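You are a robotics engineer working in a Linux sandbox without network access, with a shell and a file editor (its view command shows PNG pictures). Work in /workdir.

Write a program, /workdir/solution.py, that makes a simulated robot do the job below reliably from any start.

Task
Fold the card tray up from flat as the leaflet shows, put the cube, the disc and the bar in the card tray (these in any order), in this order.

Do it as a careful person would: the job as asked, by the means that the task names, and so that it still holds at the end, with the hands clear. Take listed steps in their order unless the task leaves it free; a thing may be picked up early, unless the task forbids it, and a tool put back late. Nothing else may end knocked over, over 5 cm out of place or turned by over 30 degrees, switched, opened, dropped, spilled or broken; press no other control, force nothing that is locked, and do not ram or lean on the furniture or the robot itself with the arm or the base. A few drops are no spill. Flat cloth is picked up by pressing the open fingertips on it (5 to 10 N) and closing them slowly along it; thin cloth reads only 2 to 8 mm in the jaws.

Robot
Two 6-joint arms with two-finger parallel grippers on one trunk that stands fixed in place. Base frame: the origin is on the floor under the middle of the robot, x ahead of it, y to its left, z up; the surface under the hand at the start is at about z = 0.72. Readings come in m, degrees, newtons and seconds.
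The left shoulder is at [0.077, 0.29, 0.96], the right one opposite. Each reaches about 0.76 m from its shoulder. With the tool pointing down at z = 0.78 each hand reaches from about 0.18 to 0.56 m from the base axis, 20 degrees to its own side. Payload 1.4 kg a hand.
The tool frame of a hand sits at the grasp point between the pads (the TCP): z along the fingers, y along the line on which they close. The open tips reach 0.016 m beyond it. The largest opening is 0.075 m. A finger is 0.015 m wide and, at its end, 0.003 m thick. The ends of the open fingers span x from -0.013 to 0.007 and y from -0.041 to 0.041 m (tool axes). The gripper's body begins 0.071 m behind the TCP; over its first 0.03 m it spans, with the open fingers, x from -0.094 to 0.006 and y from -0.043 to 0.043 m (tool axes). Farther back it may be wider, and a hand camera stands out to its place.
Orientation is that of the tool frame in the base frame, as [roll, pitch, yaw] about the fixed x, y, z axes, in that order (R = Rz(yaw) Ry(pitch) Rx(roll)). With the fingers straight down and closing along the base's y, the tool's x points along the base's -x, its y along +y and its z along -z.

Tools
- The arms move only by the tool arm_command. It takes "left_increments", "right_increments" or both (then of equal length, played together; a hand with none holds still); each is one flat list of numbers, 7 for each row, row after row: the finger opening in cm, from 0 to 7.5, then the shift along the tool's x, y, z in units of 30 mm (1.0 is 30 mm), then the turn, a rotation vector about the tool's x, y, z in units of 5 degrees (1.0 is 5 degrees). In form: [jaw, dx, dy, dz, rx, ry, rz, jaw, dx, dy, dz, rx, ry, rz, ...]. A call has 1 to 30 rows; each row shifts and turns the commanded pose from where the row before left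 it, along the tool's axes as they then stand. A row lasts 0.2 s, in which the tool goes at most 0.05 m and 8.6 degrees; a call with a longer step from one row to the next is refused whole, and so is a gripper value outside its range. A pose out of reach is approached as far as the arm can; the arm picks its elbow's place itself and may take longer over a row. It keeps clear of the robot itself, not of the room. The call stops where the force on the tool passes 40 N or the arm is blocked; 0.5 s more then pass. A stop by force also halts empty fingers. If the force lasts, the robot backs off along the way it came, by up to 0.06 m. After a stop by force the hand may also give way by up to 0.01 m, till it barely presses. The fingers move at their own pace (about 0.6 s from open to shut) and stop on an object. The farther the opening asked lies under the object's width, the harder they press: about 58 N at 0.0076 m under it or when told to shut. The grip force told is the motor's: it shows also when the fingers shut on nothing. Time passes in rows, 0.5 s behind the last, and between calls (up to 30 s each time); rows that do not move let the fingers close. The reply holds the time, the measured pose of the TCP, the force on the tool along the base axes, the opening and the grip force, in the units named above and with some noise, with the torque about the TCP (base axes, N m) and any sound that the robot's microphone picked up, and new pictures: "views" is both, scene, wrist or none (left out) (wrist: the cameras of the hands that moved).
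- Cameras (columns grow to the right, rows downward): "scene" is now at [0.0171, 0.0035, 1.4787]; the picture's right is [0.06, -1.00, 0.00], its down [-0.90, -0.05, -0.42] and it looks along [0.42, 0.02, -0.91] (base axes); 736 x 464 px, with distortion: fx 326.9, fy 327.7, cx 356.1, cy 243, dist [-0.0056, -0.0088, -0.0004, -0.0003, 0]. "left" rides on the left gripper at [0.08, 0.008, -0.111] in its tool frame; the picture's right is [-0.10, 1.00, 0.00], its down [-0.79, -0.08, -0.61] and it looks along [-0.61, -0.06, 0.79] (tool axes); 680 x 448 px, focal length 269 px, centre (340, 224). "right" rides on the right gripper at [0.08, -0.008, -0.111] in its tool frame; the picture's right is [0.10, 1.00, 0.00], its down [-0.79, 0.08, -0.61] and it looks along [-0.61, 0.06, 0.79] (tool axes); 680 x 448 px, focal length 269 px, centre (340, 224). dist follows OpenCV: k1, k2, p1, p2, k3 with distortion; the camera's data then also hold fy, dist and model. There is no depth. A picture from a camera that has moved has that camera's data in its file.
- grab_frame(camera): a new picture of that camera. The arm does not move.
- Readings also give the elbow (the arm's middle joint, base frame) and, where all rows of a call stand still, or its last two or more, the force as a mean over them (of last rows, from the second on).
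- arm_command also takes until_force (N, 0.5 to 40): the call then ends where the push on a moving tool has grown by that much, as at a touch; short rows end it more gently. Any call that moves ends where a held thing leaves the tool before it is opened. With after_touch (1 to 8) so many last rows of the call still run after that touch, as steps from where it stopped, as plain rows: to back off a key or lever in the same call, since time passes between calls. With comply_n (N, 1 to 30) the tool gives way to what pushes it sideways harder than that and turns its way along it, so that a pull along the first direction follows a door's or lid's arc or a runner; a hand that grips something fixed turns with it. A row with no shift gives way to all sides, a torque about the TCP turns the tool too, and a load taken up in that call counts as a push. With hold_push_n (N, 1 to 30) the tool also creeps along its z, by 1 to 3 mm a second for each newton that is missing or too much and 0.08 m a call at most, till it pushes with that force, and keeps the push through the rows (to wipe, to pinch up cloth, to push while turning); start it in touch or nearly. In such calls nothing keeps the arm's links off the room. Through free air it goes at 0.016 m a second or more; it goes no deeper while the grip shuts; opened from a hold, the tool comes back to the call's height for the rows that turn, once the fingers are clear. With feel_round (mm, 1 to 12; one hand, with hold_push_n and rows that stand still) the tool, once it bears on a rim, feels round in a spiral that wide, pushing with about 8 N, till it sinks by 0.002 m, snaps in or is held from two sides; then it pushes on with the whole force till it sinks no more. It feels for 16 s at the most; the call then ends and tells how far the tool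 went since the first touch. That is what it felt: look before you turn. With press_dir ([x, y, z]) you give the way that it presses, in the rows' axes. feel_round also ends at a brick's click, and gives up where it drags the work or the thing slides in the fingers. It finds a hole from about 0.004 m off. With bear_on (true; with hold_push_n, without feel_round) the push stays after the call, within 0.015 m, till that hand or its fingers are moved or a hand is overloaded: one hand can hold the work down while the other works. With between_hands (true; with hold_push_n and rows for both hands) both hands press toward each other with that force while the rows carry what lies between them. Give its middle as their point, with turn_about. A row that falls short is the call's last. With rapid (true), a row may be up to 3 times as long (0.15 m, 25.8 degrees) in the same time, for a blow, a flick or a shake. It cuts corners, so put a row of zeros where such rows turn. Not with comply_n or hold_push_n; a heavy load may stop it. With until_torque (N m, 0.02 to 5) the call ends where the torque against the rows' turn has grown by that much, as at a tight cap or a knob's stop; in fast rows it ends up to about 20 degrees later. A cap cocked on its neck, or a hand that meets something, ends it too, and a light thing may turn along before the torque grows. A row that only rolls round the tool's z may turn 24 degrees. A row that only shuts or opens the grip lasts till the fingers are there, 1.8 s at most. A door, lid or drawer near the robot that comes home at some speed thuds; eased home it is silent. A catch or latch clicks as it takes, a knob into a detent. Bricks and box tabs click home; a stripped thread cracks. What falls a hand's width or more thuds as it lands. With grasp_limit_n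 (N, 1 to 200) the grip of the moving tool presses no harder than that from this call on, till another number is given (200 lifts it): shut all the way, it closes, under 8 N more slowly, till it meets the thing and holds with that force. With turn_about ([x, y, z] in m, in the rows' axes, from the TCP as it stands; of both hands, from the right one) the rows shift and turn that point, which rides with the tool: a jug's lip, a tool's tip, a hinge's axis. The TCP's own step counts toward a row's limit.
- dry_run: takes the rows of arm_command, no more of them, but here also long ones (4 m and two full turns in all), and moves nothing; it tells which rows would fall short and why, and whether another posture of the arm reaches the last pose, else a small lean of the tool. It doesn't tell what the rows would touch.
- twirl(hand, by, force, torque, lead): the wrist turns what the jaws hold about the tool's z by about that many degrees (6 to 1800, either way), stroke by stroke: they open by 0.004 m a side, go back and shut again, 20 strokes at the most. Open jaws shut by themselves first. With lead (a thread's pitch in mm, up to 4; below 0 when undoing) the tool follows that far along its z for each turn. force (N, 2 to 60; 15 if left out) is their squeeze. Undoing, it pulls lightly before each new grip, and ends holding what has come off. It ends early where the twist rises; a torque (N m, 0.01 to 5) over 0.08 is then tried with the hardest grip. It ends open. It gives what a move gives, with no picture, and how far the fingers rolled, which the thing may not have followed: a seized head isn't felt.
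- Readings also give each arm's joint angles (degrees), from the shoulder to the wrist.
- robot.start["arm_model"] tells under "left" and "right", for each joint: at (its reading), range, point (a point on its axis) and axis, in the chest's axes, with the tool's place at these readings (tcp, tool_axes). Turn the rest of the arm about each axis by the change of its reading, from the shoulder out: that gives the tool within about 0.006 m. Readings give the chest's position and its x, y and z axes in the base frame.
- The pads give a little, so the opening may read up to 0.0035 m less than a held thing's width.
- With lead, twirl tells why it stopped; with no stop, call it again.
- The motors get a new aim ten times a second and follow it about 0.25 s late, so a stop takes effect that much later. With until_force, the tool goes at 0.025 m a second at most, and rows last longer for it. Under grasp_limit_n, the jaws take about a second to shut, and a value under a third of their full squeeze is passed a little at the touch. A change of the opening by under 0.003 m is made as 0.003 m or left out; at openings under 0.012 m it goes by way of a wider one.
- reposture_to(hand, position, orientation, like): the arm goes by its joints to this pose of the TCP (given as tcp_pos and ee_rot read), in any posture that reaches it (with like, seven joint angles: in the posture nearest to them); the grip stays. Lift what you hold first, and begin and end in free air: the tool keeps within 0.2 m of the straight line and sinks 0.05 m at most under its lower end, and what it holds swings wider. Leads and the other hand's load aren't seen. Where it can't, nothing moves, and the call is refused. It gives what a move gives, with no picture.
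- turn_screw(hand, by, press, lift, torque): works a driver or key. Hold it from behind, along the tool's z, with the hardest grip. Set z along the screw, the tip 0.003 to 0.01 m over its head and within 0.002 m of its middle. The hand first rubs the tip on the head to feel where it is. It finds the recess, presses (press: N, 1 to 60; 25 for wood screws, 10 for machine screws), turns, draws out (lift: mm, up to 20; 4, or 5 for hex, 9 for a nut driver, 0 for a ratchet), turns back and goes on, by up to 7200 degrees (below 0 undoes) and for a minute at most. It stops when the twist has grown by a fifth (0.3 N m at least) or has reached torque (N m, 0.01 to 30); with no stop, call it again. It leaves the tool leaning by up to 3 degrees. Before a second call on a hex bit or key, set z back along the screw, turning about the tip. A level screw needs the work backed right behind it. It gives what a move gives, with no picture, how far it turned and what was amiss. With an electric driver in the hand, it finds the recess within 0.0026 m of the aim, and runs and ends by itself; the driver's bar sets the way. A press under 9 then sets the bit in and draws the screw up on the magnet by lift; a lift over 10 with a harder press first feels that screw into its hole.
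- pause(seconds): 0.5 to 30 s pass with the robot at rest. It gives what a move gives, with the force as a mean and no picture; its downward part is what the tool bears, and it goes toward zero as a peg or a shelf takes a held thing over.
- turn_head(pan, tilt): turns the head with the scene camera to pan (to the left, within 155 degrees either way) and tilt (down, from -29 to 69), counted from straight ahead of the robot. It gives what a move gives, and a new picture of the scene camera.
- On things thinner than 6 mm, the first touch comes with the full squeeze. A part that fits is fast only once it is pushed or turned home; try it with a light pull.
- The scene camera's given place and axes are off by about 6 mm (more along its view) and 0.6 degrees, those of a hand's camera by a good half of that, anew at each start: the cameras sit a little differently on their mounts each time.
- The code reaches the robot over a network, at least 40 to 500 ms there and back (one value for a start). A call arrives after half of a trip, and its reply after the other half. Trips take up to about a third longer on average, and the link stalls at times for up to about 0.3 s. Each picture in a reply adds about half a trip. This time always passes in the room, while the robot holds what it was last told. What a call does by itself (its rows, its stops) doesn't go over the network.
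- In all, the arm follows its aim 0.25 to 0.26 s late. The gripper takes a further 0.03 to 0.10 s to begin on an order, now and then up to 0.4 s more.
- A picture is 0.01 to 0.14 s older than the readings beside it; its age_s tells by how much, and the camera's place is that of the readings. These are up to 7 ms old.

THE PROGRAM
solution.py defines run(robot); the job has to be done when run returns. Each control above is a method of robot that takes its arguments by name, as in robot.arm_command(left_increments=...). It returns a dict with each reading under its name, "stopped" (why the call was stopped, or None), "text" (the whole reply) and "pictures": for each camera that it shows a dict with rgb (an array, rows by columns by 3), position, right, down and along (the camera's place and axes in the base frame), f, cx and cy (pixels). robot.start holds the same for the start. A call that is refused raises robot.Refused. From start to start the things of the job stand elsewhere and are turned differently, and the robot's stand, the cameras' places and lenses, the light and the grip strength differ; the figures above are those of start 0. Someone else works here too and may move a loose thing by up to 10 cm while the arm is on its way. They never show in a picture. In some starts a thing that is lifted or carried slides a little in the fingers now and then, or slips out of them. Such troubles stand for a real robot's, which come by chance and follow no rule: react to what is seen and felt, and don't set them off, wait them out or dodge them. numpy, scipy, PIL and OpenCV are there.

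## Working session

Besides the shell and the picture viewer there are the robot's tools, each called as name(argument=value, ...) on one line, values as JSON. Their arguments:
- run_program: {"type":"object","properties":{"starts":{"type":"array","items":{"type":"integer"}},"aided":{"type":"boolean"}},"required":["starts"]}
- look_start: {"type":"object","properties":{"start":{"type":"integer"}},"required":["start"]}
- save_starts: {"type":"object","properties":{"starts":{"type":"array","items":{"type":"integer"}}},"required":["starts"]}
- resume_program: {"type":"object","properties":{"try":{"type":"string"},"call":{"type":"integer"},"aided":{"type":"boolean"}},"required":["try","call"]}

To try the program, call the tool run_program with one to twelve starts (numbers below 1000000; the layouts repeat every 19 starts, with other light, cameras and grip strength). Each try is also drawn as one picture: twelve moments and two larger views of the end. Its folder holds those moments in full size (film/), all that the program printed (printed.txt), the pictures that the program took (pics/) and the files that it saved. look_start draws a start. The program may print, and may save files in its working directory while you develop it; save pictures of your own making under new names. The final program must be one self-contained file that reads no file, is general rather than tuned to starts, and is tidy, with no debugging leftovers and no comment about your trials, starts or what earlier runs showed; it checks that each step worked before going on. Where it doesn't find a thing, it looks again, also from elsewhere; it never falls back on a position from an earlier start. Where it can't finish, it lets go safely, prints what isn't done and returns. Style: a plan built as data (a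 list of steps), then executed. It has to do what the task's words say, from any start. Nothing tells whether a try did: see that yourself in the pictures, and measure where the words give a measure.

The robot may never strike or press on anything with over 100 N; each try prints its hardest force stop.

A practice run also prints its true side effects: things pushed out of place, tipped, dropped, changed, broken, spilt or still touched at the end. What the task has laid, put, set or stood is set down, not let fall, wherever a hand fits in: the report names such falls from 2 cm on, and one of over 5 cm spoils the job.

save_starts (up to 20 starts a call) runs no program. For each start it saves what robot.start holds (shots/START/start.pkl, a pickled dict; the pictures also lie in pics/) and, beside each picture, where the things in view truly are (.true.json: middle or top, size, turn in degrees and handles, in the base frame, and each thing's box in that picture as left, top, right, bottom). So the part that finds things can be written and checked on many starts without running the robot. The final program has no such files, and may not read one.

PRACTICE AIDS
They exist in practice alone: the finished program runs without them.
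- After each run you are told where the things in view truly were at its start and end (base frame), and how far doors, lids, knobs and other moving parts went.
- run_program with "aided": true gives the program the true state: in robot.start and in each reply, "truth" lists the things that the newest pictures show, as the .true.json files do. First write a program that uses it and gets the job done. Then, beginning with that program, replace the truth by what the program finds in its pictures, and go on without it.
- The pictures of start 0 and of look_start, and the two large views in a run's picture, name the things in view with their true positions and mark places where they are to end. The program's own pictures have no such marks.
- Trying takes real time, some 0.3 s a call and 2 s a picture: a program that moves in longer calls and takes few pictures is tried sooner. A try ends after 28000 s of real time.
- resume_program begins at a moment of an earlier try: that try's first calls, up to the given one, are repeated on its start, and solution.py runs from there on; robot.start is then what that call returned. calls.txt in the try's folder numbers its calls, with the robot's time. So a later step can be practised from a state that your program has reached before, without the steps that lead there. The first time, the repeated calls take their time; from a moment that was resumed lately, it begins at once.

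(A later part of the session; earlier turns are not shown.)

```bash
cd /workdir/dev; ls -la; cat r.py
```

```text
total 776
drwxr-xr-x 2 agent agent   4096 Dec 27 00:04 .
drwxr-xr-x 8 agent agent   4096 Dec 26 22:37 ..
-rw-r--r-- 1 agent agent   4045 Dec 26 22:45 arm0.py
-rw-r--r-- 1 agent agent   1358 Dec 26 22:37 base.py
-rw-r--r-- 1 agent agent  68067 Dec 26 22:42 cal.pkl
-rw-r--r-- 1 agent agent   2170 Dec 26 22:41 cal1.py
-rw-r--r-- 1 agent agent   2927 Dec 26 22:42 cal2.py
-rw-r--r-- 1 agent agent 503702 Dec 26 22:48 cal3.pkl
-rw-r--r-- 1 agent agent   3230 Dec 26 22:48 cal3.py
-rw-r--r-- 1 agent agent   3214 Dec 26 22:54 cal4.py
-rw-r--r-- 1 agent agent   3131 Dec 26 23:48 chain2.py
-rw-r--r-- 1 agent agent    409 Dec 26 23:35 dry.py
-rw-r--r-- 1 agent agent   1471 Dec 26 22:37 e1.py
-rw-r--r-- 1 agent agent    589 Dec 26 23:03 e10.py
-rw-r--r-- 1 agent agent   1523 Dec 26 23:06 e11.py
-rw-r--r-- 1 agent agent   1579 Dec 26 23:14 e12.py
-rw-r--r-- 1 agent agent   1559 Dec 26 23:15 e13.py
-rw-r--r-- 1 agent agent   1196 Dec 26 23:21 e14.py
-rw-r--r-- 1 agent agent   2325 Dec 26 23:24 e15.py
-rw-r--r-- 1 agent agent   2111 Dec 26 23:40 e16.py
-rw-r--r-- 1 agent agent   1056 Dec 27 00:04 e17.py
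-rw-r--r-- 1 agent agent   1307 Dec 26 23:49 e18.py
-rw-r--r-- 1 agent agent    932 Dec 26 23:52 e19.py
-rw-r--r-- 1 agent agent   1917 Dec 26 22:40 e2.py
-rw-r--r-- 1 agent agent   1433 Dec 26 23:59 e20.py
-rw-r--r-- 1 agent agent    942 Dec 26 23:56 e21.py
-rw-r--r-- 1 agent agent   1337 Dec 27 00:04 e22.py
-rw-r--r-- 1 agent agent   1235 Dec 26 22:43 e3.py
-rw-r--r-- 1 agent agent    155 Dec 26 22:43 e4.py
-rw-r--r-- 1 agent agent    965 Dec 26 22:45 e5.py
-rw-r--r-- 1 agent agent    831 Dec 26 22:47 e6.py
-rw-r--r-- 1 agent agent    113 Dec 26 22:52 e7.py
-rw-r--r-- 1 agent agent   1738 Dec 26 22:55 e8.py
-rw-r--r-- 1 agent agent   1509 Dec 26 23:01 e9.py
-rw-r--r-- 1 agent agent   2887 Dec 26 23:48 fit2.py
-rw-r--r-- 1 agent agent   1149 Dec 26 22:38 geo1.py
-rw-r--r-- 1 agent agent   1729 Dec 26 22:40 kin.py
-rw-r--r-- 1 agent agent   1363 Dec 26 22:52 map1.py
-rwxr-xr-x 1 agent agent     88 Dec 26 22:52 mk.sh
-rw-r--r-- 1 agent agent    964 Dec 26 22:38 mont.py
-rw-r--r-- 1 agent agent   1602 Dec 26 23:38 plate1.py
-rw-r--r-- 1 agent agent    594 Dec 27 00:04 r.py
-rw-r--r-- 1 agent agent   1069 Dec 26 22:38 rect.py
-rw-r--r-- 1 agent agent    526 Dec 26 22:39 rect2.py
-rw-r--r-- 1 agent agent   8689 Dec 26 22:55 s_arm.py
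-rw-r--r-- 1 agent agent   2922 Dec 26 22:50 s_base.py
-rw-r--r-- 1 agent agent   7458 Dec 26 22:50 s_view.py
-rw-r--r-- 1 agent agent   1860 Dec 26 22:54 t_apex.py
-rw-r--r-- 1 agent agent   1082 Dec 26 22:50 t_tips.py
-rw-r--r-- 1 agent agent   3963 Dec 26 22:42 vis0.py
-rw-r--r-- 1 agent agent   4947 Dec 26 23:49 xp.py
def run(robot):
    x = XP(robot, '/workdir/runs/026_start10/walls.pkl'); h = x.h; T = x.T
    try:
        overfold(x, -1); overfold(x, 1)
        carry(x, -1, Frame(0.405, -0.125, -105))
        x.mark('placed')
        h.move({'right': [dict(p=T(60, -60, 120)), dict(p=T(140, 0, 120), R=x.f.R @ tool(180, 18))]})
        hold(x, at=(-120, 0), head=40, tilt=22); retruth(x)
        x.mark('held')
        ear2(x, 1, 30, top=153, wall=88); ear2(x, -1, 30, head=0, tilt=12, radius=38, top=152, wall=88)
        x.mark('ears')
    except Trouble as e: print(e)
    finally:
        x.spy.save()
```

```bash
cd /workdir/dev; cat s_base.py s_arm.py xp.py
```

```text
import pickle
import cv2
import numpy as np
from scipy.ndimage import map_coordinates
from scipy.optimize import least_squares
from scipy.spatial.transform import Rotation

HANDS = ('left', 'right')
TABLE = 0.72                                # height of the table top
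DOWN = np.diag([-1.0, 1.0, -1.0])           # tool axes with the fingers straight down
UP = np.array([0.0, 0.0, 1.0])


class Trouble(Exception):
    """A step could not be done."""


def rot(v):
    return cv2.Rodrigues(np.asarray(v, float))[0]


def rotvec(R):
    return Rotation.from_matrix(R).as_rotvec()


def rx(deg):
    return rot([np.radians(deg), 0, 0])


def ry(deg):
    return rot([0, np.radians(deg), 0])


def rz(deg):
    return rot([0, 0, np.radians(deg)])


def unit(v):
    v = np.asarray(v, float)
    return v / (np.linalg.norm(v, axis=-1, keepdims=True) + 1e-12)


def wrap(deg, period=360):
    return (deg + period / 2) % period - period / 2


def tool(yaw, tilt=0, roll=0):
    """Tool axes: heading of the hand, lean of the fingers toward it, and lean to its left."""
    return rz(yaw) @ ry(-tilt) @ rx(roll) @ DOWN


class Chain:
    """The six joints of an arm, from the model that the robot gives."""
    USED = [0, 1, 3, 4, 5, 6]

    def __init__(self, start, hand):
        model = start['arm_model'][hand]
        chest = UP * round(start['chest position'][2], 3)
        self.at = np.radians(model['at'])[self.USED]
        self.range = np.radians(model['range'])[self.USED]
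        self.point = np.array(model['point'])[self.USED] + chest
        self.axis = unit(np.array(model['axis'])[self.USED])
        self.tcp = np.array(model['tcp']) + chest
        self.axes = Rotation.from_matrix(np.array(model['tool_axes']).T).as_matrix()

    def forward(self, q):
        """TCP, tool axes, and a point and the axis of each joint."""
        R, t = np.eye(3), np.zeros(3)
        points, axes = np.empty((6, 3)), np.empty((6, 3))
        for i in range(6):
            points[i], axes[i] = R @ self.point[i] + t, R @ self.axis[i]
            R = R @ rot(self.axis[i] * (q[i] - self.at[i]))
            t = points[i] - R @ self.point[i]
        return R @ self.tcp + t, R @ self.axes, points, axes

    def inverse(self, p, R, q, margin=0.0):
        """Joint angles near q for a pose, and by how much they miss it."""
        weight = np.array([1, 1, 1, 0.2, 0.2, 0.2])
        for _ in range(30):
            p0, R0, points, axes = self.forward(q)
            miss = np.concatenate([p - p0, cv2.Rodrigues(R @ R0.T)[0][:, 0]]) * weight
            if miss @ miss < 4e-10:
                break
            J = np.vstack([np.cross(axes, p0 - points).T, axes.T]) * weight[:, None]
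            step = np.linalg.solve(J.T @ J + 2e-5 * np.eye(6), J.T @ miss)
            q = np.clip(q + step * min(1, 0.4 / np.abs(step).max()), self.range[:, 0] + margin, self.range[:, 1] - margin)
        return q, np.linalg.norm(miss)


TIP = np.array([0.003, 0.0, 0.016])         # the end of the shut fingers, in tool axes
APEX = np.array([0.005, 0.0025, 0.016])     # the point of a finger as its camera sees it, from the jaw's face
OPEN = 0.075
# What is calibrated for an arm: joint offsets, the shift and tilt of its foot, the sag of four joints,
# and the shift and turn of its camera; each with its usual value and spread.
USUAL = np.concatenate([np.zeros(11), np.radians([0.04, 0.08, 0.5, 0.5]), np.zeros(6)])
SPREAD = np.concatenate([np.radians([1.5] * 3 + [2.5] * 3), [0.005] * 3, np.radians([0.8] * 2),
                         np.radians([0.04, 0.08, 0.4, 0.5]), [0.004] * 3, np.radians([0.35] * 3)])


class Arm:
    """Turns an arm's readings into true poses, and true poses into aims."""

    def __init__(self, start, hand):
        self.hand, self.chain, self.errors = hand, Chain(start, hand), USUAL.copy()
        self.read(start)
        self.jaw = min(self.width, OPEN)
        self.rebase()

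    def read(self, reply):
        hand = self.hand
        self.p_read = np.array(reply[hand + '_tcp_pos'])
        self.R_read = Rotation.from_euler('xyz', reply[hand + '_ee_rot'], degrees=True).as_matrix()
        self.q = self.chain.inverse(self.p_read, self.R_read, np.radians(reply[hand + '_joint angles'])[Chain.USED])[0]
        self.force, self.width = np.array(reply[hand + '_ft_force']), reply[hand + '_gripper_width']

    def rebase(self):
        self.q_aim = self.q

    def weight_torques(self, q):
        _, R, points, axes = self.chain.forward(q)
        centres = np.array([points[1] + points[2], points[2] + points[3], points[3] + points[5],
                            2 * points[5] + 0.06 * R[:, 2]]) / 2
        borne = (np.array([1, 2, 3, 5]) >= np.arange(1, 5)[:, None]) * np.array([15, 10, 8, 7])
        levers = borne @ centres - borne.sum(1)[:, None] * points[1:5]
        return axes[1:5, 1] * levers[:, 0] - axes[1:5, 0] * levers[:, 1]

    @staticmethod
    def joint_errors(errors, torques):
        return errors[:6] + np.concatenate([[0], errors[11:15] * torques, [0]])

    def true(self, q, errors=None, torques=None):
        """The true pose of the TCP at these joint readings."""
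        errors = self.errors if errors is None else errors
        p, R = self.chain.forward(q + self.joint_errors(errors, self.weight_torques(q) if torques is None else torques))[:2]
        tilt, foot = rot([*errors[9:11], 0]), self.chain.point[0]
        return tilt @ (p - foot) + foot + errors[6:9], tilt @ R

    def solve(self, p, R, q, margin=0.0):
        """Joint aims near q for a true pose of the TCP, and by how much they miss it."""
        tilt, foot = rot([*self.errors[9:11], 0]), self.chain.point[0]
        bent = self.joint_errors(self.errors, self.weight_torques(q))
        q, miss = self.chain.inverse(tilt.T @ (p - foot - self.errors[6:9]) + foot, tilt.T @ R, q + bent, margin)
        return q - self.joint_errors(self.errors, self.weight_torques(q - bent)), miss

    def at(self, point=TIP):
        p, R = self.true(self.q)
        return p + R @ point

    def aim(self, point=TIP):
        p, R = self.true(self.q_aim)
        return p + R @ point, R

    def shot(self, picture):
        """The hand camera's view, placed where the camera truly is."""
        view = View(picture)
        p, R = self.chain.forward(self.q)[:2]
        view.q, view.torques, view.width = self.q, self.weight_torques(self.q), self.width
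        view.mount = R.T @ (view.pos - p), R.T @ view.R
        view.pos, view.R = self.camera(view, self.errors)
        return view

    @staticmethod
    def mount(view, errors):
        return view.mount[0] + errors[15:18], rot(errors[18:21]) @ view.mount[1]

    def camera(self, view, errors):
        p, R = self.true(view.q, errors, view.torques)
        pos, axes = self.mount(view, errors)
        return p + R @ pos, R @ axes


def finger_points(width):
    return np.array([APEX * (1, side, 1) + (0, side * width / 2, 0) for side in (1, -1)])


def calibrate(arms, traces, tips, frames):
    """Fits the arms' errors and the blank's frames to traces (hand, view, frame number, outline) and fingertips."""
    n = len(USUAL)

    def unpack(x):
        errors = {hand: USUAL + SPREAD * x[i * n:(i + 1) * n] for i, hand in enumerate(HANDS)}
        return errors, [f.moved(*d * (0.01, 0.01, 1.0)) for f, d in zip(frames, x[2 * n:].reshape(-1, 3))]

    def outline_misses(errors, moved):
        return [((view.project(moved[k].world(points), *arms[hand].camera(view, errors[hand])) - hit) * normal).sum(1)
                for hand, view, k, (points, hit, normal) in traces]

    def misses(x):
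        errors, moved = unpack(x)
        fingers = [(view.project(finger_points(view.width), *Arm.mount(view, errors[hand])) - uv).ravel() * 5
                   for hand, view, uv in tips]
        outlines = [m / np.sqrt(1 + m * m / 4) ** 0.5 * 5 / np.sqrt(len(m)) for m in outline_misses(errors, moved)]
        return np.concatenate(outlines + fingers + [x])

    x = np.concatenate([(arms[hand].errors - USUAL) / SPREAD for hand in HANDS] + [np.zeros(3 * len(frames))])
    errors, moved = unpack(least_squares(misses, x, method='lm', max_nfev=12 * len(x), ftol=1e-4).x)
    for hand in HANDS:
        arms[hand].errors = errors[hand]
    return moved, [np.sqrt(np.mean(m * m)) for m in outline_misses(errors, moved)]


class Hands:
    """Moves the arms along ways given in true poses."""

    def __init__(self, robot):
        self.robot = robot
        self.arms = {hand: Arm(robot.start, hand) for hand in HANDS}
        self.reply = robot.start

    def call(self, name, **arguments):
        self.reply = getattr(self.robot, name)(**arguments)
        if 'left_tcp_pos' in self.reply:
            for arm in self.arms.values():
                arm.read(self.reply)
        return self.reply

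    def view(self, camera, fresh=True):
        if fresh:
            self.call('grab_frame', camera=camera)
        picture = self.reply['pictures'][camera]
        return View(picture) if camera == 'scene' else self.arms[camera].shot(picture)

    def rows(self, arm, way):
        """Joint aims and jaw openings, a row each, along legs that name a place p for a point of the tool,
        its axes R, the jaw, the step per row and rows of rest at the end."""
        q, jaw, rows = arm.q_aim, arm.jaw, []
        tcp, R0 = arm.true(q)
        point = TIP
        for leg in way:
            point, jaw = leg.get('point', point), leg.get('jaw', jaw)
            p0 = tcp + R0 @ point
            p1, R1 = leg.get('p', p0), leg.get('R', R0)
            turn = rotvec(R1 @ R0.T)
            count = leg.get('rows') or int(1 + max(np.linalg.norm(p1 - p0) / leg.get('step', 0.025),
                                                   np.degrees(np.linalg.norm(turn)) / 7))
            for k in np.arange(1, count + 1) / count:
                R = rot(k * turn) @ R0
                tcp = p0 + k * (p1 - p0) - R @ point
                q, miss = arm.solve(tcp, R, q)
                if miss > 0.003:
                    raise Trouble(f'the {arm.hand} hand cannot reach {np.round(tcp, 3)}')
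                rows.append((q, jaw))
            rows += [(q, jaw)] * leg.get('rest', 0)
            R0 = R1
        return rows

    def move(self, ways, views=None, **options):
        """Plays the ways of one or both hands together; tells whether they were gone to their ends."""
        return self.play({hand: self.rows(self.arms[hand], way) for hand, way in ways.items()}, views, **options)

    def play(self, paths, views=None, **options):
        length = max(map(len, paths.values()))
        for first in range(0, length, 30):
            arguments = dict(options, **({'views': views} if views and first + 30 >= length else {}))
            for hand, path in paths.items():
                arm, increments = self.arms[hand], []
                p0, R0 = arm.chain.forward(arm.q_aim)[:2]
                for i in range(first, min(first + 30, length)):
                    arm.q_aim, arm.jaw = path[min(i, len(path) - 1)]
                    p, R = arm.chain.forward(arm.q_aim)[:2]
                    increments += [arm.jaw * 100, *(R0.T @ (p - p0) / 0.03), *(np.degrees(rotvec(R0.T @ R)) / 5)]
                    p0, R0 = p, R
                arguments[hand + '_increments'] = [round(float(x), 6) for x in increments]
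            reply = self.call('arm_command', **arguments)
            short = [hand for hand in paths if reply['stopped'] or f'{hand} hand out of reach' in reply['text']]
            for hand in short:
                self.arms[hand].rebase()
            if short:
                return False
        return True


np.set_printoptions(precision=1, suppress=True, linewidth=200)
class Spy:
    """dev wrapper: logs calls"""
    def __init__(s, robot, start=None, first=0):
        s.r = robot; s.start = dict(robot.start); s.Refused = robot.Refused; s.log = []; s.known = {t['name']: t for t in robot.start.get('truth', [])}; s.n = first; s.truth = robot.start.get('truth')
        if start is not None: s.start['arm_model'] = start
        s.log.append(('start', {}, s.start))
    def __getattr__(s, name):
        def f(**kw):
            o = getattr(s.r, name)(**kw); s.n += 1; s.log.append((name, kw, o))
            if o.get('pictures') and 'truth' in o: s.truth = o['truth']; s.known.update({t['name']: t for t in o['truth']})
            for line in o['text'].split('\n'):
                if not line.startswith(('left_', 'right_', 'chest', 'head', 'time', 'left joints', 'right joints', 'truth')) and name != 'dry_run' and line.strip() not in ('', 'taken'): print(f'   [{s.n}]', line[:230])
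            return o
        return f
    def save(s): pickle.dump(s.log, open('log.pkl', 'wb'))
class XP:
    def __init__(s, robot, state=None):
        if state:
            d = pickle.load(open(state, 'rb')); s.spy = Spy(robot, d['model'], d['n']); s.h = Hands(s.spy); s.f = Frame(*d['frame']); s.off = d.get('off'); s.spy.known = {**d.get('known', {}), **s.spy.known}
            for k, a in s.h.arms.items(): a.errors, a.q_aim, a.jaw = d[k]
        else:
            s.spy = Spy(robot); s.h = Hands(s.spy)
    def mark(s, name):
        d = dict(known=s.spy.known, off=getattr(s, 'off', None), model=s.spy.start['arm_model'], n=s.spy.n, frame=(*s.f.origin[:2], s.f.yaw), **{k: (a.errors, a.q_aim, a.jaw) for k, a in s.h.arms.items()})
        pickle.dump(d, open(name + '.pkl', 'wb')); print('MARK', name, s.spy.n)
    def T(s, x, y, z): return s.f.world([x, y, z])
    def rep(s, tag, hands='l', point=TIP):
        t = f'{s.spy.n:3d} {tag}:'
        for h in hands:
            a = s.h.arms['left' if h == 'l' else 'right']
            t += f' {h} aim {s.f.local(a.aim(point)[0])} at {s.f.local(a.at(point))} F {s.f.R.T @ a.force}'
        o = s.h.reply
        if o.get('pictures') and 'truth' in o:
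            ang = {''.join(w[0] for w in x['name'].split()[2:]): round(x['now']) for x in o['truth'] if 'now' in x and abs(x['now']) > 1.5}
            t += ' | ' + ' '.join(f'{k}={v}' for k, v in sorted(ang.items()))
            for x in o['truth']:
                if x['name'] == 'card tray': t += f" tray {s.f.local(np.array(x['centre']) - (*s.off[:2], 0))} {wrap(x['yaw'] - s.f.yaw):.0f} {x['tilt']}"
        print(t)
def dev_calib(x):
    h = x.h
    x.f, fit = locate_blank(View(h.reply['pictures']['scene']))
    C = x.f.origin; traces, tips = [], []
    park = {'left': dict(p=np.array([0.27, 0.2, 0.95]), R=tool(-30, 10)), 'right': dict(p=np.array([0.25, -0.36, 0.95]), R=tool(0, 10))}
    h.move({k: [dict(park[k], jaw=OPEN)] for k in HANDS})
    for hand, sg in (('right', 1), ('left', -1)):
        a = h.arms[hand]
        d = C - a.chain.point[0]; head = np.degrees(np.arctan2(d[1], d[0]))
        for yaw, tilt, roll, dist in ((0, 5, 0, .26), (0, 20, 0, .22), (-25, 10, 20, .24), (40, 20, -15, .24), (70, 5, -10, .24), (20, -5, 15, .2), (-30, 15, 0, .3)):
            for lean in range(0, 45, 4):
                R = rz(head) @ ry(-lean) @ tool(sg * yaw, tilt, sg * roll); p = C - R @ unit([-0.42, 0, 0.9]) * dist + R @ [-0.077, 0, 0.127]
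                q, miss = a.solve(p - R @ TIP, R, a.q_aim, 0.15)
                if miss < 1e-3 and q[2] > np.radians(40): break

            h.move({hand: [dict(p=p, R=R, rest=4)]}, views='wrist')
            v = h.view(hand, False)
            f, fit = locate_blank(v, x.f, 0.06)
            tr = trace_blank(v, f)
            if tr is not None: traces.append((hand, v, 0, tr))
            uv = [fingertip(v.light, g) for g in v.project(finger_points(v.width), *Arm.mount(v, a.errors))]

            if all(u is not None for u in uv): tips.append((hand, v, np.array(uv)))
        h.move({hand: [park[hand]]})
    best = []
    for hand in HANDS:
        T = [t for t in tips if t[0] == hand]; best.append((hand, T[0][1], np.median([t[2] for t in T], 0)))
    import time; t = time.time()
    (x.f,), rms = calibrate(h.arms, traces, best, [x.f])
    print('rms', np.round(rms, 2).tolist(), time.time() - t, x.f.origin.round(4).tolist(), x.f.yaw)
    t = [t for t in x.spy.start['truth'] if t['name'] == 'card tray'][0]
    x.off = np.array([*(t['centre'][:2] - x.f.origin[:2]), 0])
def finger(side, jaw):
    return np.array([0.005, side * (jaw / 2 + 0.001), 0.016])
def retruth(x):
    off = x.off
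    """dev: moves the frame with the truth's tray, keeping the offset that the calibration has"""
    t = x.spy.known['card tray']
    x.f = Frame(t['centre'][0] - off[0], t['centre'][1] - off[1], t['yaw'] - off[2])

def angle(x, name): return x.spy.known.get('card tray ' + name, {'now': 0})['now']
```

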